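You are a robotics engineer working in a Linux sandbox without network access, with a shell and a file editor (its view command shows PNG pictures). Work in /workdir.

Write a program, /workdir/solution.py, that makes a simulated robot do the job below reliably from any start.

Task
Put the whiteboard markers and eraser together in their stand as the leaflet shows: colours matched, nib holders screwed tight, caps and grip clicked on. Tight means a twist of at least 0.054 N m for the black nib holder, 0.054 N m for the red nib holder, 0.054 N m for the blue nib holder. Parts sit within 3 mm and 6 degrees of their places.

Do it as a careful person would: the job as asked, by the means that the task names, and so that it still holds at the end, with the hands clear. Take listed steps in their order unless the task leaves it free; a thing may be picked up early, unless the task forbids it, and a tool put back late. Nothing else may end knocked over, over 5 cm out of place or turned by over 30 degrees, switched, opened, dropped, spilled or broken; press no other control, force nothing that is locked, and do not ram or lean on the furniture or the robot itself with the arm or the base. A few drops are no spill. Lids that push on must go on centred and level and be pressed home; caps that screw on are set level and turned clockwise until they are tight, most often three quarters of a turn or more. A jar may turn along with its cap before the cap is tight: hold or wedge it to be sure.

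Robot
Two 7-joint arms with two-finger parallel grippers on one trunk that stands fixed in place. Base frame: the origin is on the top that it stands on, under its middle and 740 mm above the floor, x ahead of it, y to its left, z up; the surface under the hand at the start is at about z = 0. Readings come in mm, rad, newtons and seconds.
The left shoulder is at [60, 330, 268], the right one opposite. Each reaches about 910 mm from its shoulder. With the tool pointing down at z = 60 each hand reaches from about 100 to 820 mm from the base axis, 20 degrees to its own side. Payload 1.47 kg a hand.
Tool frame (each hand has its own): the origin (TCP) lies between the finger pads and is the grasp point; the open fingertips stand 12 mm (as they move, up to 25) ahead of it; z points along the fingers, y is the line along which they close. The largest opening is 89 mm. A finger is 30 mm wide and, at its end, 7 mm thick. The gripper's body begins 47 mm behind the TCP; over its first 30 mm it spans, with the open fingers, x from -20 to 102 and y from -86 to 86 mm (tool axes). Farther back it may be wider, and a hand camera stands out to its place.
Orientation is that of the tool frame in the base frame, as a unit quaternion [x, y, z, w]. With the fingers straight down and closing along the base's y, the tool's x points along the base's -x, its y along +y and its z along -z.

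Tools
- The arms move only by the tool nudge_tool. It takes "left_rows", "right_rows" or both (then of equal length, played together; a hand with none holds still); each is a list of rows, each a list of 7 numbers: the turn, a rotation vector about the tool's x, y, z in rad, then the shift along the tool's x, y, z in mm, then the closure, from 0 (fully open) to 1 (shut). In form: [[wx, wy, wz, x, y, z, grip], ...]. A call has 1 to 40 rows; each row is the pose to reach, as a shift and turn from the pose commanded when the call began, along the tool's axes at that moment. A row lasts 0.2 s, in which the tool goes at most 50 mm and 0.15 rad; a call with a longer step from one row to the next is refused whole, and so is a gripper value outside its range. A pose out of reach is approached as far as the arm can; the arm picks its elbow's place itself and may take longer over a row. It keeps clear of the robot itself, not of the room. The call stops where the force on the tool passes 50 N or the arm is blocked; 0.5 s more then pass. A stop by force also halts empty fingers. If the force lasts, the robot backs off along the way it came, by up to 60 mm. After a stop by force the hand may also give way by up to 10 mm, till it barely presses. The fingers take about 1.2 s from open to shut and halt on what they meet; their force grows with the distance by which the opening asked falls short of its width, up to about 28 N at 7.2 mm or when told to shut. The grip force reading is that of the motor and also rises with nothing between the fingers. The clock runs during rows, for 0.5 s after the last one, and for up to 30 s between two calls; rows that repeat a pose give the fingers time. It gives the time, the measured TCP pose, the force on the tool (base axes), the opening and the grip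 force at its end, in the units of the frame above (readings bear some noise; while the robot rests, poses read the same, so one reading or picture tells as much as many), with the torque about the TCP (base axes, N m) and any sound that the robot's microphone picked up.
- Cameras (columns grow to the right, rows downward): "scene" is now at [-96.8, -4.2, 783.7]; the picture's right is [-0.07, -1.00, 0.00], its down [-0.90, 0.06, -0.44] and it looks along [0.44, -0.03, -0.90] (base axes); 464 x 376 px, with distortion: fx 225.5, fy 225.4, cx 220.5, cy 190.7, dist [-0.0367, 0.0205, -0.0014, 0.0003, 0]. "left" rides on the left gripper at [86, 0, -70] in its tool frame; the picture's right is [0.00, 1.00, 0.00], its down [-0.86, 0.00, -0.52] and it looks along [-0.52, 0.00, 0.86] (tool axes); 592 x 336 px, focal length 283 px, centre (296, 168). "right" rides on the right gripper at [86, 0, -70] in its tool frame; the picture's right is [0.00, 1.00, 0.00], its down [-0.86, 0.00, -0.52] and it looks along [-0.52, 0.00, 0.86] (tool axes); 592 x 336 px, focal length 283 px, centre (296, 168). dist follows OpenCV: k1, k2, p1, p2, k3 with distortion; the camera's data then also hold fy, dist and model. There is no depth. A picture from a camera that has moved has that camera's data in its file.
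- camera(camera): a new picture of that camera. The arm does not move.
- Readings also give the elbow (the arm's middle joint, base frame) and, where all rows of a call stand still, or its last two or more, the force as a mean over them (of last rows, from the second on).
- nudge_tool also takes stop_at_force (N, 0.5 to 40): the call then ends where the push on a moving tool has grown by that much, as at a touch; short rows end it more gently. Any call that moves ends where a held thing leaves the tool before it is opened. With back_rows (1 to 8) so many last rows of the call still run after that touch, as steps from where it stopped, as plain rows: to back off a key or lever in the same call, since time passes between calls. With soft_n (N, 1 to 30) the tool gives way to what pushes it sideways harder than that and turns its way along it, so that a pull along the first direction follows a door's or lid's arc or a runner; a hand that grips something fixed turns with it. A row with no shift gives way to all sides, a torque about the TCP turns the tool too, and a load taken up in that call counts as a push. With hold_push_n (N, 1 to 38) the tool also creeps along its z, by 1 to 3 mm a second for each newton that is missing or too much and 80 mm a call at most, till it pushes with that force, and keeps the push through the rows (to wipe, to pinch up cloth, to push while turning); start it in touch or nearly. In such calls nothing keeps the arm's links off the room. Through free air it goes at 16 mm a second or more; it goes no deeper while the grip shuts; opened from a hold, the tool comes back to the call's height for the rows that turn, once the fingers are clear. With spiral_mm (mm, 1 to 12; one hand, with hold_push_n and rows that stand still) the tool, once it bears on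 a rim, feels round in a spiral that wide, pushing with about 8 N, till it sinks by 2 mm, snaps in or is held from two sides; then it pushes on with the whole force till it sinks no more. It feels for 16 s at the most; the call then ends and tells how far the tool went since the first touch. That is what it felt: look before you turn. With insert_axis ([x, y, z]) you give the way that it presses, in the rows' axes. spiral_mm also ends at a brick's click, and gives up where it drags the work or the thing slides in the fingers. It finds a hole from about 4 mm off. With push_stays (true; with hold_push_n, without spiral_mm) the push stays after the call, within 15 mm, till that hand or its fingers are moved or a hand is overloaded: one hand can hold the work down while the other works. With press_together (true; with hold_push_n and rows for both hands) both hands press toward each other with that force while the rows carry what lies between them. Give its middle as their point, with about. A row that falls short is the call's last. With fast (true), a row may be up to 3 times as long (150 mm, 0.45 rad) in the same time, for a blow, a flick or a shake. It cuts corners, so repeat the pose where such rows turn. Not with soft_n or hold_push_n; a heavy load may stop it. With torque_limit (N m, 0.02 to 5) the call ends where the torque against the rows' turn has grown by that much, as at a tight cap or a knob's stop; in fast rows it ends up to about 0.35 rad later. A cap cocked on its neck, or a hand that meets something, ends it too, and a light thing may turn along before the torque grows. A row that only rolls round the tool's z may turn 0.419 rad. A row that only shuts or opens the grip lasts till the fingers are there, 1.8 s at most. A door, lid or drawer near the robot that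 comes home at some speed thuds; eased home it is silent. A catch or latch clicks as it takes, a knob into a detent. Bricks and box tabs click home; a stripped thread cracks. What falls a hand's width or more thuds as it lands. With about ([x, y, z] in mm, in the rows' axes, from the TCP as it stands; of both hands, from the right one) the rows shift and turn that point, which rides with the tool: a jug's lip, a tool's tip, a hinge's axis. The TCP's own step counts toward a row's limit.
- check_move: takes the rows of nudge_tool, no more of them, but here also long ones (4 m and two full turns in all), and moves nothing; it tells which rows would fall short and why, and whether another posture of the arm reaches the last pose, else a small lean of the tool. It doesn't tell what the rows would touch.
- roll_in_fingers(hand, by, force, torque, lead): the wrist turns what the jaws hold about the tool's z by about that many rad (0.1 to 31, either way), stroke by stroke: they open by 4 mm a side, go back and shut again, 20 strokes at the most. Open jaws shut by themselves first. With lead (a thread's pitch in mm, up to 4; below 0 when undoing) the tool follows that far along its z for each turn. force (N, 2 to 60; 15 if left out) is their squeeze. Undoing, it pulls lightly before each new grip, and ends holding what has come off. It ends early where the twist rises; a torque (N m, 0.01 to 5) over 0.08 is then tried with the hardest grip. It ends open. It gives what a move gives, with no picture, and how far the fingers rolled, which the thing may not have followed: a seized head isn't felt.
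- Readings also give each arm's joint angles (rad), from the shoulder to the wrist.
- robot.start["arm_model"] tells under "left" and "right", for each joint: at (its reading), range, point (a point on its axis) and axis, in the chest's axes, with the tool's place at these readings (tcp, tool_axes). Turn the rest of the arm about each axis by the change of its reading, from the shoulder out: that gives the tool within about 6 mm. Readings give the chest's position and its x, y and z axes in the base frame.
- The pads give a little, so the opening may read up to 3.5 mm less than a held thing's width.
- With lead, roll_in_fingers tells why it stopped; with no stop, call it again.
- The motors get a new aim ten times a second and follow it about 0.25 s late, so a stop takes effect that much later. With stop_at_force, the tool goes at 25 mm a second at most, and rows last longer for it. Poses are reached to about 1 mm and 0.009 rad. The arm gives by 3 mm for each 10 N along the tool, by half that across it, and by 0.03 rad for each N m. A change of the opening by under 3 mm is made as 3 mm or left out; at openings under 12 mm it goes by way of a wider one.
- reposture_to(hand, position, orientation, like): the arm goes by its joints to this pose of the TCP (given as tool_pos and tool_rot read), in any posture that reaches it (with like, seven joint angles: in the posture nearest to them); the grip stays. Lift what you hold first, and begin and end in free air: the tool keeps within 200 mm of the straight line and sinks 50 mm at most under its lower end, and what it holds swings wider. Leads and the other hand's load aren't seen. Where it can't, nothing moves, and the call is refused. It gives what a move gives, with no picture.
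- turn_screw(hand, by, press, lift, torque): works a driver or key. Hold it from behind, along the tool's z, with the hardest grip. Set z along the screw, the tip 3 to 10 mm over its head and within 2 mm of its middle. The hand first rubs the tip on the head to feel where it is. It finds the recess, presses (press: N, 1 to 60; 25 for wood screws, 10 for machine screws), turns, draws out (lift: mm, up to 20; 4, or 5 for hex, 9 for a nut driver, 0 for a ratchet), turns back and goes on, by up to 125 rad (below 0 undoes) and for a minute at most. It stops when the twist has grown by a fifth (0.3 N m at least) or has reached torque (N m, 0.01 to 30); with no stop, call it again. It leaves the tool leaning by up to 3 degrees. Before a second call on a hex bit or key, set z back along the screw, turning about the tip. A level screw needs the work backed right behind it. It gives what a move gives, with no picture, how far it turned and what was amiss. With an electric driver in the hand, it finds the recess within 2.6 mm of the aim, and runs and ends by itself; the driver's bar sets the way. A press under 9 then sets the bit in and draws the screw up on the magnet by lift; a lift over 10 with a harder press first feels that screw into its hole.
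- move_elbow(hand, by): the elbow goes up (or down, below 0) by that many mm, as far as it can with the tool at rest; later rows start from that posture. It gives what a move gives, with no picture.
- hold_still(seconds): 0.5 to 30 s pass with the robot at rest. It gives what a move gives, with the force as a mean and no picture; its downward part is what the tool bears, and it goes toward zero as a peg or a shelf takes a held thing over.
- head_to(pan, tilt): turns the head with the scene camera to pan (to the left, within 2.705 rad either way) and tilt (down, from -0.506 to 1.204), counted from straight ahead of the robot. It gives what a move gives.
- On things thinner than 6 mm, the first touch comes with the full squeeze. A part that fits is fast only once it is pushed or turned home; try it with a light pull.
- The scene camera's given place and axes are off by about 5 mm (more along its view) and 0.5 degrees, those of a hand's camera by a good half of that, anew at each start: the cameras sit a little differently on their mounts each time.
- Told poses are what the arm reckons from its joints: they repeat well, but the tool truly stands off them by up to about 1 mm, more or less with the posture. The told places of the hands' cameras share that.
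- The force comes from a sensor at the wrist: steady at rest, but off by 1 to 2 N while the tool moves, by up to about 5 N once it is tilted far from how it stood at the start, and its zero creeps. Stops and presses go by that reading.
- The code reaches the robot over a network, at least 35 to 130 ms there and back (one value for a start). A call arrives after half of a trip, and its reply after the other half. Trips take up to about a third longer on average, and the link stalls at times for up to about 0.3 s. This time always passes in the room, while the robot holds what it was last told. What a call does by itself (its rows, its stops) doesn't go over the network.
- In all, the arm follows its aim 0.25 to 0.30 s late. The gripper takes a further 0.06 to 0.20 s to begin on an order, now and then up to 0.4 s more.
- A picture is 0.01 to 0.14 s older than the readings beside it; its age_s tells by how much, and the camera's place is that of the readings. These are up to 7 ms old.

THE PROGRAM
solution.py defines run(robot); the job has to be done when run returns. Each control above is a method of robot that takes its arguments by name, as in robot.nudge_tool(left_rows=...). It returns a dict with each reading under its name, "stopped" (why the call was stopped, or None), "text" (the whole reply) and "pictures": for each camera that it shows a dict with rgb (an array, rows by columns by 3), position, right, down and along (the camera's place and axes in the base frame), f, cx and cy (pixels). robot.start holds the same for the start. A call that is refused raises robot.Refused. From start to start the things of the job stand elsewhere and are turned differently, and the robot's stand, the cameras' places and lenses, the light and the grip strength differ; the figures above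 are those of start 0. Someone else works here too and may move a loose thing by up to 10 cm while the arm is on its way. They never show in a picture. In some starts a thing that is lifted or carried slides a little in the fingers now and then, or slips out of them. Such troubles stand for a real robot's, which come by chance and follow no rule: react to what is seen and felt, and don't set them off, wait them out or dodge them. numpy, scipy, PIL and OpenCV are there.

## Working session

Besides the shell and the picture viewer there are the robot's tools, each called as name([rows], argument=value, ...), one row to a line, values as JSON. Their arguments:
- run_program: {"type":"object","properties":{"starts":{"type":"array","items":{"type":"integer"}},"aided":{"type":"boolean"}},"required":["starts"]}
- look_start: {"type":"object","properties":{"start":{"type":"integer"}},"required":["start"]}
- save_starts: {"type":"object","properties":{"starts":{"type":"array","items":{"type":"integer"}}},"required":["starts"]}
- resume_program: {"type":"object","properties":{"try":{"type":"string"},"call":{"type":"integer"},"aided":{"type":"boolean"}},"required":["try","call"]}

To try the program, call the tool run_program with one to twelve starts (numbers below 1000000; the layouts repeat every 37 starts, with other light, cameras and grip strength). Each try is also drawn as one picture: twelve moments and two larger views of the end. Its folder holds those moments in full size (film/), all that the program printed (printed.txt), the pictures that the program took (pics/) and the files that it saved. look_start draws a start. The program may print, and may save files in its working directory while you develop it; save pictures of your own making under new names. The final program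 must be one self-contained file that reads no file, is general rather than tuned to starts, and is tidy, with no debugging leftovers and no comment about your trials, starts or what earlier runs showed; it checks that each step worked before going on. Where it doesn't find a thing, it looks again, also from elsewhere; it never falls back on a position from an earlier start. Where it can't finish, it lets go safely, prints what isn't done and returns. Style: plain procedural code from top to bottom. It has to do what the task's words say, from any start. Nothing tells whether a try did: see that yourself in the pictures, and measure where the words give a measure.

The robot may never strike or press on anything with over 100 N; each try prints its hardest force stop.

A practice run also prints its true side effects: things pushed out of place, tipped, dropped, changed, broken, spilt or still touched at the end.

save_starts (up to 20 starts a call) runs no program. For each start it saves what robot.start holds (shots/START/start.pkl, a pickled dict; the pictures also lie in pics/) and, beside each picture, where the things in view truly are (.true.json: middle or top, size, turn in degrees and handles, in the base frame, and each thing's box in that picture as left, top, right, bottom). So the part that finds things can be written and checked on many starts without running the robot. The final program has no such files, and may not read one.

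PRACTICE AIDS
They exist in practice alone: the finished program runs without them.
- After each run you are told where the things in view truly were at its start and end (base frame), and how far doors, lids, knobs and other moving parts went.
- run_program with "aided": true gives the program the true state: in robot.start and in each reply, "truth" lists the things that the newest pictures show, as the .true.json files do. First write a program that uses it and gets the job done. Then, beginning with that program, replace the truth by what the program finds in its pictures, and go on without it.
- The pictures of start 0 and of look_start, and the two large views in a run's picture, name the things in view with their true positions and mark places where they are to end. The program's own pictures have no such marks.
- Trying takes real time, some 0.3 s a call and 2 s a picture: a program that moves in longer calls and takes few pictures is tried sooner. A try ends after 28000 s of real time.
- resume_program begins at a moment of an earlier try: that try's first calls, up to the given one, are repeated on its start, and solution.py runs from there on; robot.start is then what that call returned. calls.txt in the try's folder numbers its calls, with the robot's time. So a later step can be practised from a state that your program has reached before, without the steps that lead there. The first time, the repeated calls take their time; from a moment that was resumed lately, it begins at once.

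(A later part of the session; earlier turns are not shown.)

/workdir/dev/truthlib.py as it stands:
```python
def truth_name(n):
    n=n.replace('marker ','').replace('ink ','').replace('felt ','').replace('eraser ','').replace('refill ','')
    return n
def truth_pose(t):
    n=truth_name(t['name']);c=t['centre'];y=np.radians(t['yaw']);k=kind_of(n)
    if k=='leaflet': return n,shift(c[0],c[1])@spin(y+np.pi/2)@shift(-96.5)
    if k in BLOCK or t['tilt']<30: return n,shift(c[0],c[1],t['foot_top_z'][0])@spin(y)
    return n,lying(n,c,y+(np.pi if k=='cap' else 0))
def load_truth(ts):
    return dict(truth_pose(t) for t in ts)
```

```bash
cd /workdir; cat src/20_clearance.py src/30_motion.py
```

```text
# -------------------------------------------------------------------------------------- clearance
# A solid is a box with rounded edges, packed as one row: middle, axes, half sizes, radius.

def solid(pose, half, radius=0.0):
    return np.concatenate([pose[:3, 3], pose[:3, :3].ravel(), half, [radius]])


def rod(start, end, radius):
    start, end = np.array(start, float), np.array(end, float)
    along = end - start
    axes = rotation_z(heading_of(along)) @ rotation_y(np.arctan2(np.hypot(*along[:2]), along[2]))
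    return solid(frame((start + end) / 2, axes), (0, 0, np.linalg.norm(along) / 2), radius)


def gaps(points, solids):
    """Signed distances, points by solids."""
    axes = solids[:, 3:12].reshape(-1, 3, 3)
    local = points @ np.hstack(axes) - np.einsum("mi,mij->mj", solids[:, :3], axes).ravel()
    over = abs(local).reshape(len(points), -1, 3) - solids[:, 12:15]
    deepest = np.maximum(np.maximum(over[..., 0], over[..., 1]), over[..., 2])
    outside = np.maximum(over, 0)
    return np.sqrt(np.einsum("nmi,nmi->nm", outside, outside)) + np.minimum(deepest, 0) - solids[:, 15]


POLE = np.array([(-3.0, 0, 120), (-175, 0, 780)])
MAST = np.array([rod(*POLE, 20), solid(shift(-2, 0, 22), (16, 16, 0), 27),
                 rod((-2, 0, 40), (-2, 0, 85), 36), solid(shift(-12, 0, 110), (78, 16, 6), 8),
                 solid(shift(-145, 0, 790), (30, 30, 10), 50)])
FEET = np.array([part for x, y, _ in SHOULDER.values()
                 for part in (solid(shift(x, y, -30), (12, 12, 0), 56), rod((x, y, 25), (x - 85, y, 25), 24))])


def solids_of(name):
    kind, pose = kind_of(name), things[name]
    if kind == "leaflet":
        depth, height = LEAFLET_TOP
        board = pose @ shift(depth / 2, 0, height / 2) @ tip_over(np.arctan2(depth, height))
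        return [solid(board, (3, LEAFLET_WIDTH / 2, np.hypot(depth, height) / 2), 8),
                solid(pose @ shift(0.75 * LEAFLET_FOOT, 0, 60), (LEAFLET_FOOT / 4, LEAFLET_WIDTH / 2, 60), 8)]
    if kind in BLOCK:
        half = np.array(BLOCK[kind]) / 2
        return [solid(pose @ shift(z=half[2]), half, 4 if kind == "rack" else 1.5)]
    radius = thickness_of(name) / 2
    return [solid(pose @ shift(z=length_of(name) / 2), (0, 0, length_of(name) / 2 - radius / 2), radius + 1.5)]


def obstacles(skip=(), cautious=True):
    """The solids of all that is known; while a tall thing is missing, it may be anywhere on the table."""
    rows = [row for name in things if name not in skip for row in solids_of(name)]
    unknown = cautious and ("stand" not in things or (racked and "rack" not in things))
    return np.array(rows + [solid(shift(z=150 * bool(unknown) - 500), (5000, 5000, 500))] + room.get("walls", []))


def fingertips(width):
    """How far the fingertips stand ahead of the TCP."""
    return np.interp(width, (0, 21, 45, 62, FULLY_OPEN), (24.7, 25.3, 23.6, 20.9, 12.5))


def hand_balls(width, load=None):
    """Balls over the gripper and its load, in the tool frame: x, y, z, radius, room to keep."""
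    tips, half = fingertips(width), width / 2
    finger = [(x, half + 3.5, tips - 3.5, 3.5, 0) for x in (-11.5, -4, 4, 11.5)]
    finger += [(x, half + 4, tips - 11, 4, 0) for x in (-11, 0, 11)]
    finger += [(x, half + 6, tips - back, 6.5, 1) for x in (-9, 9) for back in (22, 33, 44)]
    root = np.array([0, half + 13, tips - 54, 13, 3])
    knuckle = np.array([0, 43 + 0.37 * width, -37 - 0.35 * width, 13, 3])
    finger = np.array(finger + [root, (root + knuckle) / 2, knuckle])
    balls = [np.c_[PALM_BALLS, np.full(len(PALM_BALLS), 5)], finger, finger * (1, -1, 1, 1, 1)]
    if load:
        name, grasp = load
        if kind_of(name) in BLOCK:
            radius, spots = 10, [(x, y, 10) for x in (-41, -14, 14, 41) for y in (-13, 13)]
        else:
            radius = thickness_of(name) / 2
            spots = [(0, 0, z) for z in np.linspace(radius, length_of(name) - radius, 6)]
        balls.append(np.c_[carry(grasp, spots), np.tile((radius, 0), (len(spots), 1))])
    return np.vstack(balls)


def hand_room(pose, balls, solids):
    """The least gap between the gripper alone and the solids, the mast and the arms' feet."""
    points = carry(pose, balls[:, :3])
    gap = gaps(points, np.vstack([solids, MAST, FEET])) - (balls[:, 3] + balls[:, 4])[:, None]
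    return gap.min()


def arm_balls(hand, many, balls):
    """The centres (postures by balls by 3), radii and links of the balls over an arm and its hand."""
    origins, frames = forward(hand, many)
    links = np.r_[ARM_BALLS[:, 0], np.full(len(balls), 7)].astype(int)
    local = np.vstack([ARM_BALLS[:, 1:4] * (1, -SIDE[hand], 1), balls[:, :3]])
    centres = origins[:, links] + np.einsum("nbij,bj->nbi", frames[:, links], local)
    return centres, np.r_[ARM_BALLS[:, 4], balls[:, 3]], links


def arm_solids(hand, joints=None, column_only=False):
    balls = np.vstack([PALM_BALLS, [(0, y, z, 36) for y in (-42, 42) for z in (-50, -8)]])
    posture = joints_of(hand) if joints is None else joints
    centres, radii, links = arm_balls(hand, posture[None], balls)
    return np.array([solid(frame(centre), (0, 0, 0), radius)
                     for centre, radius, link in zip(centres[0], radii, links) if link == 0 or not column_only])


def least_gap(centres, radii, solids):
    """For each posture, the least gap between its balls and the solids."""
    middle = centres.mean(0)
    reach = np.linalg.norm(centres - middle, axis=2).max(0) + radii + 50
    close = gaps(middle, solids) < reach[:, None]
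    if not close.any():
        return np.full(len(centres), 50.0)
    chosen = close.any(1)
    gap = gaps(centres[:, chosen].reshape(-1, 3), solids[close.any(0)]).min(1)
    return np.minimum((gap.reshape(len(centres), -1) - radii[chosen]).min(1), 50)


def clearance(hand, many, balls, solids, other_arm):
    """For each posture, the room that is left beyond the margins, to the room and to the robot."""
    centres, radii, links = arm_balls(hand, many, balls)
    margins = np.r_[np.where(ARM_BALLS[:, 0] > 1, LINK_MARGIN, 0), balls[:, 4]]
    moving = links > 0
    to_room = least_gap(centres[:, moving], (radii + margins)[moving], solids)
    to_mast = least_gap(centres[:, moving], radii[moving], np.vstack([MAST, FEET])) - MAST_MARGIN
    to_other = least_gap(centres[:, moving], (radii + 5 * (radii < 15))[moving], other_arm)
    coarse = (links < 7) | (radii > 12)
    first, second = np.nonzero((links[:, None] - links[None] >= 3) & (coarse | (np.arange(len(links)) % 3 == 0))[:, None])
    between = np.linalg.norm(centres[:, first] - centres[:, second], axis=2) - radii[first] - radii[second]
    near_wrist = (links[first] == 7) & (links[second] == 4)
    to_self = (between + 18 * near_wrist).min(1)
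    return np.minimum(np.minimum(to_room, to_mast), np.minimum(to_other, to_self) - BODY_MARGIN)


LINK_MARGIN, MAST_MARGIN, BODY_MARGIN = 15, 8, 26


# ----------------------------------------------------------------------------------------- motion

def ask(robot, control, **arguments):
    """Call a control and keep its readings; None if it is refused."""
    try:
        reply = getattr(robot, control)(**arguments)
    except robot.Refused as why:
        note("refused", control, why)  # dbg
        return None
    now.update({key: value for key, value in reply.items() if key != "pictures"})
    sounds.extend(word for line in reply["text"].splitlines() if "heard" in line for word in re.findall("[a-z]+", line))
    if reply["stopped"] or "heard" in reply["text"]: note("  *", control, reply["stopped"], [line for line in reply["text"].splitlines() if "heard" in line]) if "as much as was asked" not in (reply["stopped"] or "") else 0  # dbg
    TRUTH[0] = reply.get("truth", TRUTH[0])  # dbg
    for hand in held: note("      hold", held[hand][0], HOLD(hand), control) if HOLD(hand) else 0  # dbg
    for hand in [hand for hand in held if width_of(hand) < 6 or "left the tool" in (reply["stopped"] or "")]:
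        note("LOST", held[hand][0], tool_of(hand)[:3, 3])  # dbg
        name, _ = held.pop(hand)
        last_seen[name] = tool_of(hand)[:3, 3]
        oriented.discard(name)
    return reply


def joints_of(hand):
    return np.array(now[hand + "_joint angles"], float)


def tool_of(hand):
    return frame(now[hand + "_tool_pos"], Rotation.from_quat(now[hand + "_tool_rot"]).as_matrix())


def width_of(hand):
    return now[hand + "_grip_width"]


def force_on(hand):
    return np.array(now[hand + "_wrist_force"], float)


def balls_of(hand):
    return hand_balls(width_of(hand), held.get(hand))


def row(hand, turn=(0, 0, 0), move=(0, 0, 0)):
    return [float(value) for value in (*turn, *move, np.clip(1 - opening[hand] / FULLY_OPEN, 0, 1))]


def nudge(robot, hand, rows, **options):
    return ask(robot, "nudge_tool", **{hand + "_rows": rows}, **options)


def set_fingers(robot, hand, width):
    if opening[hand] != width:
        opening[hand] = width
        nudge(robot, hand, [row(hand)])


def glide(robot, hand, pose, step=25.0, **options):
    """One straight move of the tool; tells whether it ran to its end."""
    here = tool_of(hand)
    turn, move = turn_between(here, pose), carry(inverse(here), pose[:3, 3])
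    count = int(np.clip(np.ceil(max(np.linalg.norm(move) / step, np.linalg.norm(turn) / 0.12)), 1, 40))
    reply = nudge(robot, hand, [row(hand, turn * k / count, move * k / count) for k in range(1, count + 1)], **options)
    return bool(reply) and not reply["stopped"]


def step(robot, hand, moves):
    """Shift the tool through points that are given in base axes, from where it was last told to be."""
    nudge(robot, hand, [row(hand, move=move) for move in np.array(moves, float) @ tool_of(hand)[:3, :3]])


def is_at(hand, pose, within=1.0):
    here = tool_of(hand)
    return distance(here, pose) < within and np.linalg.norm(turn_between(here, pose)) < within / 60


def settle(robot, hand, pose, within=1.0, **options):
    """Go straight to a pose and take out what the move left over."""
    for _ in range(3):
        if is_at(hand, pose, within):
            return True
        if not glide(robot, hand, pose, **options):
            return False
    return is_at(hand, pose, 2 * within + 1)


def find_way(hand, goal, solids, other_arm):
    """Postures that lead from the present one to the goal along free straight lines, or None."""
    start, balls = joints_of(hand), balls_of(hand)
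    ends = np.minimum(clearance(hand, np.array([start, goal]), balls, solids, other_arm), 0) - 1
    weights = np.array([1, 1, 0.8, 0.8, 0.5, 0.5, 0.25])

    def free(a, b):
        count = int(np.linalg.norm((b - a) * weights) / 0.035) + 2
        for stride in (5, 1):
            way = a + np.linspace(0, 1, count)[::-stride, None] * (b - a)
            from_ends = np.linalg.norm((way[:, None] - [start, goal]) * weights, axis=2)
            wanted = np.minimum((ends + 60 * from_ends).min(1), 15)
            if (clearance(hand, way, balls, solids, other_arm) < wanted).any():
                return False
        return True

    if free(start, goal):
        return [goal]
    trees = [[[start]], [[goal]]]
    for attempt in range(500):
        grown, met = trees[attempt % 2], trees[1 - attempt % 2]
        base = grown[chance.integers(len(grown))][-1]
        above = postures(hand, shift(*chance.normal((0, 0, 130), 50)) @ tool_at(hand, base))
        if len(above) and attempt % 6 < 4:
            sample = above[np.argmin(np.linalg.norm(above - base - chance.normal(0, 0.2, 7), axis=1))]
        else:
            sample = base + chance.random() * (met[0][0] - base) * 0.6 + chance.normal(0, 0.2, 7) / weights
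            sample = np.clip(sample, LOWEST + 0.1, HIGHEST - 0.1)
        branch = min(grown, key=lambda way: np.linalg.norm((way[-1] - sample) * weights))
        if not free(branch[-1], sample):
            continue
        grown.append(branch + [sample])
        for twig in sorted(met, key=lambda way: np.linalg.norm((way[-1] - sample) * weights))[:2]:
            if free(sample, twig[-1]):
                way = (grown[-1] + twig[::-1])[::1 - 2 * (attempt % 2)]
                short, i = [], 0
                while i < len(way) - 1:
                    i = next(j for j in range(len(way) - 1, i, -1) if j == i + 1 or free(way[i], way[j]))
                    short.append(way[i])
                return short
    return None


def apart(hand, first, second):
    """The farthest that any part of an arm is from its place in another posture."""
    centres = arm_balls(hand, np.array([first, second]), PALM_BALLS)[0]
    return np.linalg.norm(centres[0] - centres[1], axis=1).max()


def follow(robot, hand, goal):
    """Bring the arm into a posture, in steps short enough for it to keep to the planned way."""
    limits = np.array([0.8, 0.7, 0.9, 0.9, 1.1, 1.1, 2.0])
    for stride in (1, 0.6, 0.4, 0.3):
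        if apart(hand, joints_of(hand), goal) < 8:
            return True
        way = find_way(hand, goal, obstacles(), arm_solids(OTHER[hand]))
        if way is None:
            note("no way", hand, joints_of(hand), goal)  # dbg
            return False
        steps = []
        for a, b in zip([joints_of(hand)] + way, way):
            steps += list(np.linspace(a, b, int((abs(b - a) / limits).max() / stride) + 2)[1:])
        for posture in steps:
            pose = tool_at(hand, posture)
            reply = ask(robot, "reposture_to", hand=hand, position=pose[:3, 3].tolist(),
                        orientation=Rotation.from_matrix(pose[:3, :3]).as_quat().tolist(), like=posture.tolist())
            if not reply or reply["stopped"] or apart(hand, joints_of(hand), posture) > 45:
                note("off the way", hand, reply and reply["stopped"], posture, joints_of(hand))  # dbg
                break
        else:
            return True
        if is_at(hand, tool_at(hand, goal), 3):
            return True
    return False


def rest_postures(hand):
    """Postures that keep an idle arm high and turned away from the work, the best first."""
    return [np.array([swing, lean, 0, 1.55, 0, 1.45 - lean, joints_of(hand)[6]])
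            for swing in (-1.6, -2.1, -1.2, -2.6, -2.9, -0.8, -0.4, 0.0) for lean in (0.1, -0.25)]


def stand_aside(robot, hand, needed=()):
    """Rest an arm where it leaves room for the postures that the other arm needs."""
    other, choices = OTHER[hand], rest_postures(hand)
    column = arm_solids(other, column_only=True)
    free = clearance(hand, np.array(choices), balls_of(hand), obstacles(), column) > 20
    choices = [posture for posture, fits in zip(choices, free) if fits]
    choices.sort(key=lambda posture: abs(posture - joints_of(hand)).max() > 0.3)
    if len(needed):
        centres, radii, _ = arm_balls(other, np.array(needed), balls_of(other))
        choices.sort(key=lambda posture: -min(least_gap(centres, radii, arm_solids(hand, posture)).min(), 30))
    return any(abs(posture - joints_of(hand)).max() < 0.3 or follow(robot, hand, posture) for posture in choices[:3])


def travel(robot, hand, chain):
    """Go to the first posture of a chain, with the other arm clear of all of it."""
    stand_aside(robot, OTHER[hand], chain)
    return follow(robot, hand, chain[0])


def reach(hand, poses, balls, solids, start=None):
    """The easiest chain of like postures through the poses, as (cost, chain), or None."""
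    options = [postures(hand, pose) for pose in poses]
    if not all(len(many) for many in options):
        return None
    chains = [options[-1]]
    for many, pose, later in zip(options[-2::-1], poses[-2::-1], poses[:0:-1]):
        change = np.linalg.norm(chains[0][:, None] - many[None], axis=2)
        allowed = 0.25 + distance(pose, later) / 130 + 1.5 * np.linalg.norm(turn_between(pose, later))
        alike = change.min(1) < allowed
        chains = [many[change.argmin(1)[alike]]] + [chain[alike] for chain in chains]
    if not len(chains[0]):
        return None
    start = joints_of(hand) if start is None else start
    costs = (strain(hand, chains[0]) + strain(hand, chains[-1])) / 2 + 0.06 * np.linalg.norm(chains[0] - start, axis=1)
    for posture in [posture for arm, posture in shunned if arm == hand]:
        costs += 1.5 * (abs(chains[0] - posture).max(1) < 0.35)
    order = np.argsort(costs)
    order = order[costs[order] < 3.5]
    order = order[np.unique((np.linspace(0, 1, 20) ** 2 * (len(order) - 1)).astype(int))] if len(order) else order
    column = arm_solids(OTHER[hand], column_only=True)
    for many in chains[::-1]:
        if len(order):
            spare = clearance(hand, many[order], balls, solids, column)
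            costs[order] += 0.02 * np.clip(15 - spare, 0, None)
            order = order[spare > 0]
    if not len(order):
        return None
    best = order[np.argmin(costs[order])]
    return costs[best], [many[best] for many in chains]
```

```bash
cd /workdir; cat src/60_skills.py src/70_job.py
```

```text
# ---------------------------------------------------------------------------------------- looking

def arrive(robot, plan):
    """Go to the first pose of a plan; a posture that can't be reached is shunned from then on."""
    _, hand, chain, poses = plan
    if travel(robot, hand, chain) and settle(robot, hand, poses[0], 1.5):
        return True
    note("not arrived", hand, chain[0], joints_of(hand))  # dbg
    shunned.append((hand, chain[0]))
    return False


def arrive_by(robot, planner):
    """Plan and go, anew where the way proves shut; gives the plan that got there, or None."""
    for _ in range(3):
        plan = planner()
        if not plan or arrive(robot, plan):
            return plan
    return None


def look(robot, hand, focus=None, earlier=()):
    view = take_picture(robot, hand)
    take_stock([*earlier, view], focus)
    return view


def look_from(robot, plan, focus=None, earlier=()):
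    """Carry out a plan for a view; gives the picture, or None."""
    if plan is None or plan[1] in held:
        return None
    set_fingers(robot, plan[1], FULLY_OPEN)
    return look(robot, plan[1], focus, earlier) if arrive(robot, plan) else None


def scan(robot, names):
    """Look over the table, outward from where the things were last seen, till they are all found."""
    cells, spare = table_cells(25)
    doubt, views = 1.0 * (spare > 0), []
    for _ in range(50):
        missing = [name for name in names if name not in things]
        if not missing or len(views) == 24:
            break
        likely = np.exp(-np.linalg.norm((cells - last_seen.get(missing[0], MIDDLE))[:, :2], axis=1) / 220) * doubt
        candidates = np.argsort(-likely)[:300:3]
        nearness = np.exp(-np.linalg.norm(cells[candidates, None] - cells, axis=2) ** 2 / 150 ** 2)
        spot = cells[candidates[np.argmax(nearness @ likely * doubt[candidates])]]
        doubt[np.linalg.norm(cells - spot, axis=1) < 45] *= 0.3
        headings = ALL_ROUND[::2] + chance.random()
        note("find", len(missing), missing[0], "spot", spot, "doubt %.0f" % doubt.sum())  # dbg
        away = 270 if missing[0] in last_seen and len(views) < 2 else 400
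        plan = plan_view(spot, away, (0.3, 0.65), headings) or plan_view(spot, 290, (0.1, 0.5, 0.9), headings)
        view = look_from(robot, plan, earlier=views[-4:])
        if view:
            views.append(view)
            doubt[well_seen(view, cells)] *= 0.06
    return all(name in things for name in names)


def find(robot, names):
    """Make sure of the things' places; the stand and the rack come first, as the parts are told from them."""
    return scan(robot, missing_holders()) and scan(robot, names)


def is_in_place(robot, name):
    """See that a part stands in its seat: from where the nearer hand is, or else from a better place."""
    view = look(robot, min(HANDS, key=lambda hand: distance(tool_of(hand), seat_of(name))))
    for slants in ((0.65, 0.9), (0.5, 0.8), None):
        shown = is_shown(view, name, things[name]) if view and "stand" in things else None
        if shown is not None or slants is None or not find(robot, []):
            return shown is not False
        top = carry(seat_of(name), (0, 0, length_of(name)))
        view = look_from(robot, plan_view(top, 210, slants, ALL_ROUND[::2] + chance.random()))


def find_open_end(robot, name):
    """Look into a lying cap from either end, till it is clear which end is open."""
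    for slant, side in ((0.95, 0), (0.95, 0.4), (0.78, 0.55)):
        if name in oriented or name not in things:
            return
        axis = heading_of(things[name][:3, 2])
        headings = [axis + turn + offset for turn in (0, np.pi) for offset in {-side, side}]
        look_from(robot, plan_view(middle_of(name), 190, (slant,), headings, skip=[name]), name)


# --------------------------------------------------------------------------------------- handling

def grips(hand, thickness):
    return -3.5 < width_of(hand) - thickness < 2


def height_over(hand, pose):
    return tool_of(hand)[2, 3] - pose[2, 3]


def bear(robot, hand, unloaded, push, aim=None):
    """Bring the tool's push to a force (base axes), in small steps that may keep it over an aim."""
    for _ in range(14):
        here, missing = tool_of(hand), push + force_on(hand) - unloaded
        if abs(missing[2]) < 2 and np.linalg.norm(missing[:2]) < 2 + (aim is not None) * abs(push[2]) / 6:
            return
        target = here if aim is None else aim
        move = np.clip((target - here)[:3, 3] + 0.3 * missing, -2.5, 2.5)
        move[2] = np.clip(0.55 * missing[2], -4.5, 6)
        turn = turn_between(here, target)
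        turn -= (turn @ here[2, :3]) * here[2, :3]
        nudge(robot, hand, [row(hand, turn, here[:3, :3].T @ move)])
        note("   bear", push, force_on(hand) - unloaded, (tool_of(hand) - target)[:3, 3], sounds[-1:])  # dbg


def ease_off(robot, hand, unloaded, aim=None):
    bear(robot, hand, unloaded, np.zeros(3), aim)


def pick_up(robot, name, plan):
    """Take a part as planned, after a last look at it."""
    _, hand, _, (above, tool) = plan
    believed, width = things[name], span_of(name, tool)
    set_fingers(robot, hand, width)
    if not arrive(robot, plan):
        return False
    look(robot, hand, name)
    if name not in things:
        return False
    change = things[name] @ inverse(believed)
    above, tool = change @ above, change @ tool
    if (distance(things[name], believed) > 15 or np.linalg.norm(turn_between(things[name], believed)) > 0.3
            or hand_room(tool, hand_balls(width), obstacles([name])) < -3):
        note("moved", name, believed[:3, 3], things[name][:3, 3])  # dbg
        return False
    if settle(robot, hand, above) and not glide(robot, hand, tool, 5, stop_at_force=5):
        note("touched", name, (tool_of(hand) - tool)[:3, 3], force_on(hand))  # dbg
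        glide(robot, hand, shift(z=1.5) @ tool_of(hand))
    elif is_at(hand, tool, 4):
        settle(robot, hand, tool)
    if not is_at(hand, tool, 4):
        note("SHORT", name, (tool_of(hand) - tool)[:3, 3])  # dbg
        shunned.append((hand, plan[2][0]))
        glide(robot, hand, above, 12)
        return False
    set_fingers(robot, hand, 0)
    note("gripped", name, hand, width_of(hand), (tool_of(hand) - tool)[:3, 3], force_on(hand))  # dbg
    if thickness_of(name) - 3.5 < width_of(hand) < width - FINGER_GAP + 3:
        (taken_upright.add if is_upright(things[name]) else taken_upright.discard)(name)
        held[hand], above = (name, inverse(tool) @ things[name]), above @ inverse(tool) @ tool_of(hand)
    else:
        set_fingers(robot, hand, width)
    lose_track(name)
    glide(robot, hand, above, 12)
    return hand in held


def release(robot, hand, pose, way_out):
    """Open the fingers from a part that now rests at the pose, and draw them away."""
    name, _ = held.pop(hand)
    things[name], trust[name] = pose, 1
    set_fingers(robot, hand, width_of(hand) + FINGER_GAP)
    glide(robot, hand, way_out, 12)


def lay_down(robot, hand):
    """Set the part in a hand down on a free spot of the table; failing that, on whatever is below it."""
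    for _ in range(3):
        plan = hand in held and plan_laying(hand)
        if plan and arrive(robot, plan) and hand in held:
            (name, grasp), (above, tool), unloaded = held[hand], plan[3], force_on(hand)
            glide(robot, hand, shift(z=20) @ tool, 8, stop_at_force=4)
            glide(robot, hand, tool, 2.5, stop_at_force=3)
            if hand in held and height_over(hand, tool) < 15:
                ease_off(robot, hand, unloaded)
                release(robot, hand, shift(z=-0.5) @ tool @ grasp, above)
                note("laid", name, things[name][:3, 3])  # dbg
                return
            glide(robot, hand, above)
            shunned.append((hand, plan[2][0]))
    if hand in held:
        (name, grasp), above = held[hand], tool_of(hand)
        note("LAST RESORT", name, above[:3, 3])  # dbg
        glide(robot, hand, shift(z=-above[2, 3]) @ above, 8, stop_at_force=3)
        if hand in held:
            release(robot, hand, tool_of(hand) @ grasp, above)
        lose_track(name)


def line_up(robot, hand):
    """Look at the stand and the held part, and bring the part over its seat; gives the poses of seating."""
    for _ in range(3):
        if hand not in held:
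            return None
        look(robot, hand)
        if "stand" not in things:
            return None
        name, grasp = held[hand]
        turn = heading_of((inverse(seat_of(name)) @ tool_of(hand) @ grasp)[:2, 0])
        if kind_of(name) in BLOCK:
            turn = np.round(turn / np.pi) * np.pi
        poses = seating(name, seat_of(name) @ spin(turn) @ inverse(grasp))
        if not is_at(hand, poses[1], 25) or hand_room(poses[2], hand_balls(width_of(hand)), obstacles([name])) < -5:
            return None
        if is_at(hand, poses[1], 4):
            return poses
        settle(robot, hand, poses[1])
    return None


def tap_round(robot, hand, spots):
    """Press the held part lightly on what it rests on, at one spot after another; tells whether it sank."""
    sunk = tool_of(hand)[2, 3] - 1.6
    step(robot, hand, [(0, 0, -2), (0, 0, -3.5)])
    for x, y in np.diff(spots, axis=0):
        note("   tap", "%.1f" % (tool_of(hand)[2, 3] - sunk - 1.6), tool_of(hand)[:2, 3], force_on(hand))  # dbg
        if hand not in held or tool_of(hand)[2, 3] < sunk:
            break
        step(robot, hand, [(0, 0, 5.5), (x, y, 5.5), (x, y, 5.5), (x, y, 2), (x, y, 0)])
    return tool_of(hand)[2, 3] < sunk


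def level_shift(tool, across, along):
    return shift(*(across * np.cross(tool[:3, 1], UP) + along * tool[:3, 1]))


def feel_slide(robot, hand, above, name):
    """Touch the held part on the rim of its seat; gives how much lower it hangs in the fingers than was thought."""
    balls, solids = hand_balls(width_of(hand)), obstacles([RESTS_ON[name]])
    starts = [level_shift(above, *side * np.array(ON_RIM[kind_of(name)])) @ above for side in (1, -1)]
    start = max(starts, key=lambda pose: hand_room(shift(z=-WAITS_ABOVE) @ pose, balls, solids))
    settle(robot, hand, start, stop_at_force=5)
    touched = not glide(robot, hand, shift(z=-WAITS_ABOVE - 5.5) @ start, 2.5, stop_at_force=3.5)
    slide = height_over(hand, start) + WAITS_ABOVE
    note("felt", touched, "%.1f" % slide, force_on(hand))  # dbg
    glide(robot, hand, start)
    return slide if touched else 0


def lower_into_seat(robot, hand, let_go, entrance):
    """Lower the held part till it rests, feeling for the way in where it meets a rim; tells whether it is in."""
    kind, unloaded = kind_of(held[hand][0]), force_on(hand)
    hangs = kind == "cartridge"
    for _ in range(6):
        lowest = shift(z=-height_over(hand, let_go) - (0 if hangs else 5)) @ tool_of(hand)
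        rests = not glide(robot, hand, lowest, 2.5, stop_at_force=3.5) or (force_on(hand) - unloaded)[2] > 1.5
        height = height_over(hand, let_go)
        deep = height < SEATED_WITHIN[kind] or "snap" in sounds
        note("down", kind, rests, (tool_of(hand) - let_go)[:3, 3], force_on(hand) - unloaded, width_of(hand))  # dbg
        if hand not in held or not rests or height > entrance + 12 or (deep and kind != "nib holder"):
            break
        spread = TAP_SPREAD[kind] * (1 if height > entrance - 8 else 0.5)
        sank = tap_round(robot, hand, THREAD_TAPS if deep else RIM_TAPS * spread)
        ease_off(robot, hand, unloaded)
        if not sank:
            break
    ease_off(robot, hand, unloaded)
    return hand in held and deep and (rests or hangs)


def put_in(robot, hand):
    """Bring the held part into its seat and let it go there."""
    name, grasp = held[hand]
    kind = kind_of(name)
    plan = arrive_by(robot, lambda: hand in held and plan_seating(hand, name, grasp))
    if not plan or not settle(robot, hand, plan[3][1], stop_at_force=5):
        return False
    for attempt, offset in enumerate((0, 4.5, -4.5)):
        poses = line_up(robot, hand)
        if not poses:
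            break
        high, above, let_go = (level_shift(pose, offset, 0) @ pose for pose in poses)
        entrance = (above - let_go)[2, 3] - WAITS_ABOVE
        if kind in ON_RIM:
            let_go = shift(z=feel_slide(robot, hand, above, name)) @ let_go
        if settle(robot, hand, above, stop_at_force=5) and hand in held and lower_into_seat(robot, hand, let_go, entrance):
            release(robot, hand, waiting_pose_of(name), high)
            return True
        upside_down = kind == "cap" and attempt and height_over(hand, let_go) > 20
        settle(robot, hand, shift(z=-height_over(hand, above)) @ tool_of(hand))
        if hand in held and upside_down:
            held[hand] = name, end_for_end(name, grasp)
            taken_upright.discard(name)
            break
    glide(robot, hand, shift(z=-height_over(hand, plan[3][0])) @ tool_of(hand))
    return False


def over_seat(robot, name, plan, width):
    """Go above a part that waits in its seat and look again; gives the plan's poses, brought up to date."""
    if plan is None:
        return None
    planned = seat_of(name)
    set_fingers(robot, plan[1], max(width, 40))
    if not arrive(robot, plan):
        return None
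    view = look(robot, plan[1])
    if "stand" not in things or distance(seat_of(name), planned) > 12 or is_shown(view, name, things[name]) is False:
        return None
    set_fingers(robot, plan[1], width)
    poses = [seat_of(name) @ inverse(planned) @ pose for pose in plan[3]]
    return poses if settle(robot, plan[1], poses[0]) else None


def twist(robot, hand, angle, **options):
    count = int(np.ceil(abs(angle) / 0.4))
    nudge(robot, hand, [row(hand, (0, 0, angle * k / count)) for k in range(1, count + 1)], **options)


def screw_tight(robot, name):
    """Run a nib holder down under a light push, then twist it home."""
    plan = plan_strokes(name)
    poses = over_seat(robot, name, plan, STEM + FINGER_GAP)
    if not poses:
        return False
    hand, stroke = plan[1], sum(turn_between(a, b)[2] for a, b in zip(poses, poses[1:]))
    turned, hard_strokes, tight = 0.0, 0, False
    while not tight and turned < 2.5 * RUN_DOWN and hard_strokes < 4:
        aim = shift(z=max(RESTS_HIGH["nib holder"] + 2.5 - turned * PITCH / (2 * np.pi), 2)) @ poses[1]
        if not settle(robot, hand, aim, **({} if turned else {"stop_at_force": 5})):
            break
        unloaded = force_on(hand)
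        set_fingers(robot, hand, 0)
        note("stroke", name, hand, "%.1f of %.1f" % (turned, stroke), width_of(hand), force_on(hand) - unloaded, joints_of(hand), TWIST(name))  # dbg
        if not STEM - 3.5 < width_of(hand) < thickness_of(name) + 2:
            break
        if turned < RUN_DOWN or not grips(hand, STEM):
            twist(robot, hand, stroke, hold_push_n=6 if turned < RUN_DOWN else 14)
            note("   turned", (tool_of(hand) - poses[1])[:3, 3], force_on(hand) - unloaded, now[hand + "_moment"])  # dbg
        else:
            hard_strokes += 1
            tight = twist_home(robot, hand, aim, unloaded, stroke)
        turned += stroke
        ease_off(robot, hand, unloaded, aim)
        set_fingers(robot, hand, STEM + FINGER_GAP)
        if not tight:
            twist(robot, hand, -stroke)
    note("screwed", name, tight, TWIST(name))  # dbg
    set_fingers(robot, hand, STEM + FINGER_GAP)
    glide(robot, hand, shift(z=50) @ tool_of(hand), 12)
    return tight


def twist_home(robot, hand, aim, unloaded, stroke):
    """One stroke with the barrel wedged in its socket; tells whether the twist rose well past tight.

    The push goes down and along the stand, toward its middle, where it can neither slide nor tip it.
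    """
    slack, steps, high_readings = now[hand + "_moment"][2], int(stroke / 0.3), 0
    bear(robot, hand, unloaded, -30 * UP, aim)
    for count in range(steps):
        bear(robot, hand, unloaded, min(6 + 0.5 * count, 10) * things["stand"][:3, 0] - 32 * UP)
        twist(robot, hand, stroke / steps)
        high_readings += count > 0 and now[hand + "_moment"][2] - slack > 1.35 * TIGHT
        note("   hard", (tool_of(hand) - aim)[:3, 3], force_on(hand) - unloaded, now[hand + "_moment"], slack, TWIST(seated[-1]))  # dbg
        if high_readings == 2:
            break
    bear(robot, hand, unloaded, -30 * UP)
    return high_readings == 2


def press_home(robot, name):
    """Press on a cap or the grip with shut fingers till it snaps on."""
    plan = plan_press(name)
    poses = over_seat(robot, name, plan, 0)
    if not poses:
        return False
    hand, (above, tool) = plan[1], poses
    unloaded = force_on(hand)
    if glide(robot, hand, shift(z=10) @ tool, 5, stop_at_force=4):
        glide(robot, hand, shift(z=-4) @ tool, 1.5, stop_at_force=3)
    aim = tool_of(hand)
    note("press", name, (aim - tool)[:3, 3], force_on(hand) - unloaded)  # dbg
    if -2.5 < height_over(hand, tool) < 5:
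        for force in range(10, 47, 6):
            snapped = "snap" in sounds
            bear(robot, hand, unloaded, -force * UP, aim)
            if snapped:
                break
    ease_off(robot, hand, unloaded, aim)
    glide(robot, hand, above, 12)
    return "snap" in sounds


# ---------------------------------------------------------------------------------------- the job

def get_bearings(robot):
    """Calibrate the hand cameras, find the table and the leaflet, then the stand and the parts."""
    now.update({key: value for key, value in robot.start.items() if key != "pictures"})
    opening.update({hand: FULLY_OPEN for hand in HANDS})
    slots.update({colour + " " + kind: (x, y) for kind, y in RACK_ROWS.items() for colour, x in zip(COLOURS, RACK_COLUMNS)})
    racked.extend(slots)
    for hand in HANDS:
        calibrate(prepare(hand, robot.start["pictures"][hand]))
    views = [prepare("scene", robot.start["pictures"]["scene"])]
    for pan in (0.0, -0.9, 0.9, None):
        find_table(views)
        find_leaflet(views)
        if "leaflet" in things or pan is None:
            break
        ask(robot, "head_to", pan=pan, tilt=1.0)
        views.append(take_picture(robot, "scene"))
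    find(robot, PARTS)


def bring_to_seat(robot, name):
    """Fetch a part and put it in its seat; one that lies awkwardly is first moved to a free spot."""
    moves = 0
    for _ in range(8):
        if not find(robot, [name]) or name in seated:
            break
        if kind_of(name) == "cap":
            find_open_end(robot, name)
            if name not in things:
                continue
        plan = plan_pick(name)
        note("plan", name, plan and plan[1], CHOICE[0])  # dbg
        awkward = not plan or (plan[0] > 3.2 and not moves and name not in racked)
        if awkward or (kind_of(name) == "cap" and name not in oriented and not moves):
            plan, awkward = plan_pick(name, to_seat=False), True
        if not plan:
            lose_track(name)
        elif pick_up(robot, name, plan):
            sounds.clear()
            if not awkward and put_in(robot, plan[1]):
                seated.append(name)
                break
            lay_down(robot, plan[1])
            moves += 1
    return name in seated


def fit_part(robot, name):
    """Seat a part and make it fast; tells whether that worked."""
    fasten = {"nib holder": screw_tight, "cap": press_home, "grip": press_home}.get(kind_of(name))
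    for attempt in range(5):
        if not (name in seated or bring_to_seat(robot, name)) or not find(robot, []):
            return False
        if fasten and fasten(robot, name):
            return True
        if not is_in_place(robot, name):
            note("NOT IN PLACE", name)  # dbg
            lose_track(name)
        elif not fasten:
            return True
        elif attempt % 2 and fasten is press_home:
            plan = plan_pick(name, to_seat=False)
            if plan and pick_up(robot, name, plan):
                lay_down(robot, plan[1])
    return False


def run(robot):
    ROBOT[0] = robot  # dbg
    get_bearings(robot)
    for _, step_parts in itertools.groupby(PARTS, kind_of):
        for name in 2 * list(step_parts):
            if name not in done: note("=====", name)  # dbg
            if name not in done and RESTS_ON[name] in done + ["stand"] and fit_part(robot, name):
                done.append(name)
                things[name] = seat_of(name)
    for hand in HANDS:
        stand_aside(robot, hand)
    take_picture(robot, "scene"); note("FINAL", FINAL())  # dbg
    left_over = [name for name in PARTS if name not in done]
    print("Not done: " + ", ".join(left_over) if left_over else "The markers and the eraser are together in their stand.")
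```

```bash
cd /workdir; cat src/50_planning.py; cat dev/sum.sh dev/lg.sh dev/build.sh
```

```text
# --------------------------------------------------------------------------------------- planning
# A plan is (cost, hand, chain of postures, tool poses): the arm travels to the first pose and goes
# on to the others in straight lines.

def easiest(hands, choices, width, skip=()):
    """The best plan for any of the hands through any of the lists of poses, or None."""
    balls, solids, plans = hand_balls(width), obstacles(skip), []
    for poses in choices:
        if all(hand_room(pose, balls, solids) > 0 for pose in poses[::-1]):
            found = [(reach(hand, poses, balls, solids), hand) for hand in hands]
            plans += [(way[0], hand, way[1], poses) for way, hand in found if way]
    return min(plans, key=lambda plan: plan[0], default=None)


def plan_view(point, away, slants, headings=ALL_ROUND[::2], hands=HANDS, skip=()):
    """The best plan to see a point from that far off, along a line that nothing crosses."""
    blockers = np.vstack([obstacles(skip, cautious=False), MAST, FEET] + [arm_solids(hand, column_only=True) for hand in HANDS])
    choices = []
    for slant, heading in itertools.product(slants, headings):
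        line = point - np.linspace(25, away, 30)[:, None] * pointing_down(point, heading, slant)[:3, 2]
        if gaps(line, blockers).min() > 12:
            choices.append([pointing_down(line[-1], heading, slant - CAMERA_TILT) @ inverse(frame(CAMERA))])
    return easiest(hands, choices, FULLY_OPEN)


def finger_corners(tool, name):
    return carry(tool, box((-15, 15), [0], [fingertips(thickness_of(name))]))


def lowered(tool, name, height):
    """The tool pose, moved up or down till the lowest corner of its fingers is at the height."""
    return shift(z=height - finger_corners(tool, name)[:, 2].min()) @ tool


def pinching(name, point, heading, lean, height):
    """A tool pose whose fingers reach down to the height and bear on the part around the point."""
    offset = shift(-np.clip(20 * lean, -15, 15), 0, -fingertips(thickness_of(name)))
    return lowered(pointing_down(point, heading, lean) @ offset, name, height)


def span_of(name, tool):
    """The opening that lets the fingers of a tool pose pass a part."""
    return 2 * abs(carry(inverse(tool), np.vstack(body_of(name)))[:, 1]).max() + FINGER_GAP


def grasps_of(name):
    """The ways to take a part, as it rests now, for seating: (penalty, tool poses that hold it alike)."""
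    kind, pose = kind_of(name), things[name]
    if kind in BLOCK:
        ways = [(3 * abs(lean) + max(lean, 0) + abs(along) / 40,
                 [pinching(name, carry(pose @ spin(turn), (along, 0, 0)), heading_of(pose[:3, 0]) + turn, lean,
                           pose[2, 3] + FINGER_FOOT[kind]) for turn in (0, np.pi)])
                for lean in (0, -0.2, 0.2, -0.4, 0.4, -0.65, 0.65) for along in (0, -18, 18, -34, 34)]
        return sorted(ways, key=lambda way: way[0])
    if is_upright(pose):
        height, depth = UPRIGHT_GRASP[kind]
        return [(1.5 * abs(lean) + max(lean, 0),
                 [pointing_down(carry(pose, (0, 0, height)), heading, lean) @ shift(z=depth - fingertips(thickness_of(name)))
                  for heading in ALL_ROUND]) for lean in (0, -0.3, 0.3, -0.6, -0.85, 0.6, 0.85)]
    ways, along = [], np.array([*pose[:2, 2], 0])
    for penalty, turn, lean in LYING_GRASPS:
        tool = pinching(name, pose[:3, 3], heading_of(along) + turn, lean, level_of(name) + TABLE_GAP)
        excess = carry(inverse(pose), finger_corners(tool, name))[:, 2].min() - FINGER_FOOT[kind]
        ways.append((penalty, [shift(*(-excess * along / (along @ along))) @ tool]))
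    return ways


def plain_grasps_of(name):
    """The ways to take a part just to move it."""
    kind, pose = kind_of(name), things[name]
    if kind in BLOCK or is_upright(pose):
        return grasps_of(name)
    point = carry(pose, (0, 0, PROFILE[kind][0][1][0] / 2))
    ways = [(abs(lean) + 3 * abs(skew),
             [pinching(name, point, heading_of(pose[:3, 2]) + turn + skew, lean, level_of(name) + TABLE_GAP)
              for turn in (0, np.pi)])
            for lean in (0, -0.3, 0.3, -0.6, 0.6, 0.72, -0.9, -1.15) for skew in (0, -0.25, 0.25, -0.5, 0.5, -0.8, 0.8, -1.1, 1.1, -1.3, 1.3)]
    return sorted(ways, key=lambda way: way[0])


def seating(name, tool):
    """From the tool pose that has a held part in its seat: the poses to come by, to wait at and to let go."""
    kind = kind_of(name)
    let_go = shift(z=RESTS_HIGH.get(kind, 0)) @ tool
    if kind == "cartridge":
        let_go = lowered(tool, name, ENTRANCE[kind] + 3)
    return [shift(z=ENTRANCE[kind] + above - SEAT[kind]) @ tool for above in (55, WAITS_ABOVE)] + [let_go]


def plan_seating(hand, name, grasp):
    turns = (0, np.pi) if kind_of(name) in BLOCK else ALL_ROUND
    choices = [seating(name, seat_of(name) @ spin(turn) @ inverse(grasp)) for turn in turns]
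    return easiest([hand], choices, thickness_of(name) + FINGER_GAP, [name])


def plan_pick(name, to_seat=True, seatings=None):
    """The best plan to take a part, if need be so that the same hand can seat it; or None."""
    best, seatings = None, {} if seatings is None else seatings
    for way, (penalty, tools) in enumerate(grasps_of(name) if to_seat else plain_grasps_of(name)):
        approaches = [[[shift(z=HOVER) @ tool, tool] for tool in tools]]
        if name not in racked:
            approaches.append([[tool @ shift(z=-HOVER), tool] for tool in tools])
        for hand, choices in itertools.product(HANDS, approaches):
            limit = (best[0] if best else np.inf) - penalty - 0.3 * (choices is not approaches[0])
            pick = limit > 0.6 and easiest([hand], choices, span_of(name, tools[0]), [name])
            if not pick or pick[0] + 0.3 > limit:
                continue
            if to_seat and (hand, way) not in seatings:
                seatings[hand, way] = plan_seating(hand, name, inverse(pick[3][1]) @ things[name])
            place = seatings[hand, way] if to_seat else pick
            if place and pick[0] + place[0] < limit:
                best = (penalty + pick[0] + place[0], *pick[1:])
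                CHOICE[0] = (round(penalty, 2), round(pick[0], 2), round(place[0], 2))  # dbg
    return best


def table_cells(step):
    """Points on the table within reach, and how far each is from the things and the robot's feet."""
    xs = np.arange(-1000, 1301, step)
    cells = np.stack(np.meshgrid(xs, xs - 150, [10.0], indexing="ij"), -1).reshape(-1, 3)
    in_reach = np.min([np.linalg.norm((cells - SHOULDER[hand])[:, :2], axis=1) for hand in HANDS], 0) < 850
    cells = cells[in_reach & over_table(cells)]
    solids = np.vstack([row for name in things for row in solids_of(name)] + [MAST, FEET])
    return cells, gaps(cells, solids).min(1)


def plan_laying(hand):
    """The best plan to set a held part down on a free spot from which it can be seated, or None."""
    name, grasp = held[hand]
    cells, spare = table_cells(60)
    cells = cells[(spare > 70) & over_table(cells, 120)]
    cells = cells[np.argsort(np.linalg.norm(cells - MIDDLE, axis=1))]
    best, seatings = None, {}
    for count, cell in enumerate(cells[:60:2]):
        for heading in ALL_ROUND[::3] + chance.random():
            pose = standing(cell, heading) if name in taken_upright else lying(name, cell, heading)
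            tool = shift(z=0.5) @ pose @ inverse(grasp)
            plan = easiest([hand], [[shift(z=HOVER) @ tool, tool]], thickness_of(name) + FINGER_GAP)
            if plan and (not best or plan[0] + 1 < best[0]):
                things[name] = pose
                later = "stand" in things and plan_pick(name, seatings=seatings)
                del things[name]
                cost = plan[0] + (later[0] if later else 8)
                best = (cost, *plan[1:]) if not best or cost < best[0] else best
        if best and best[0] < 1.6 + 0.25 * count:
            break
    return best


def plan_strokes(name):
    """The best plan to twist a nib holder: above it, then on it from a stroke's start to its end."""
    point = carry(seat_of(name), (0, 0, COLLAR + fingertips(STEM)))
    for stroke in (4.1, 2.9, 2.1, 1.3):
        choices = [[pointing_down(point + 50 * UP, heading)]
                   + [pointing_down(point, heading - turn) for turn in np.linspace(0, stroke, int(stroke / 0.7) + 2)]
                   + [pointing_down(point + 50 * UP, heading - stroke)] for heading in ALL_ROUND]
        plan = easiest(HANDS, choices, STEM + FINGER_GAP, [name])
        if plan:
            return plan
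    return None


def plan_press(name):
    """The best plan to press on the middle of a part with shut fingers."""
    top = carry(seat_of(name), (0, 0, length_of(name)))
    for leans in ([0], [-0.3, 0.3]):
        tools = [pointing_down(top, heading, lean) @ shift(-15 * np.sign(lean), 0, -fingertips(0))
                 for heading in ALL_ROUND for lean in leans]
        plan = easiest(HANDS, [[shift(z=45) @ tool, tool] for tool in tools], 0, [name, RESTS_ON[name]])
        if plan:
            return plan
    return None


#!/bin/bash
# sum.sh run : only the unusual lines of every start of a run
for d in /workdir/runs/$1_start*; do echo "--- $(basename $d) pics $(ls $d/v*.pkl | wc -l) taps $(grep -c ' tap ' $d/log.txt) finds $(grep -c ' find ' $d/log.txt)"
grep -E "calibrate [a-z]* 0\.[0-6]|LOST|SHORT|NOT IN|LAST|moved|touched|returned| lost |gone|refused|not arr|off the way|no way|laid|FINAL|screwed.*False|None \(|\* .*stopped" $d/log.txt | sed 's/np.float64//g; s/  */ /g; s/stopped in row [0-9]* //; s/; the commanded pose is now the measured one//; s/nudge_tool//' | cut -c1-${W:-100} | head -${N:-14}
grep -E " (felt|down|press) " $d/log.txt | sed -E 's/\[ */[/g; s/  */ /g; s/nib holder/nib/; s/(black|red|blue) //' | awk '{ if($2=="felt") printf "f%s%s ", $4, ($3=="True"?"":"!"); else if($2=="down") {gsub(/\]/,"",$7); printf "%s%.0f ", substr($3,1,3), $7} else {gsub(/\]/,"",$6); printf "P%.0f ", $6} } END {print ""}' | cut -c1-400
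done
#!/bin/bash
# lg.sh run start from to [exclude]
awk -v a=${3:-0} -v b=${4:-99999} '$1>=a && $1<=b' /workdir/runs/$1_start$2/log.txt | grep -v "^ *[0-9.]* *\(${5:-bear\|hard\|turned\|stroke\|picture\|gate\|=====}\)" | sed 's/np.float64//g; s/  */ /g; s/stopped in row [0-9]* //; s/; the commanded pose is now the measured one//; s/nudge_tool//' | cut -c1-${W:-130} | awk '{k=$2 $3 $4; if(k==p && $2=="find"){n++; next} if(n) print "   (+" n ")"; n=0; p=k; print}'
#!/bin/bash
# build.sh        -> solution.py with logging ;  build.sh final -> stripped
cd /workdir/src
if [ "$1" = final ]; then cat 10_* [2-9]*.py | grep -v '# dbg$' > ../solution.py
else cat 10_* 05_* [2-9]*.py ../dev/truthlib.py > ../solution.py; fi
cd ..; python3 -m py_compile solution.py && rm -rf __pycache__; wc -l solution.py
```

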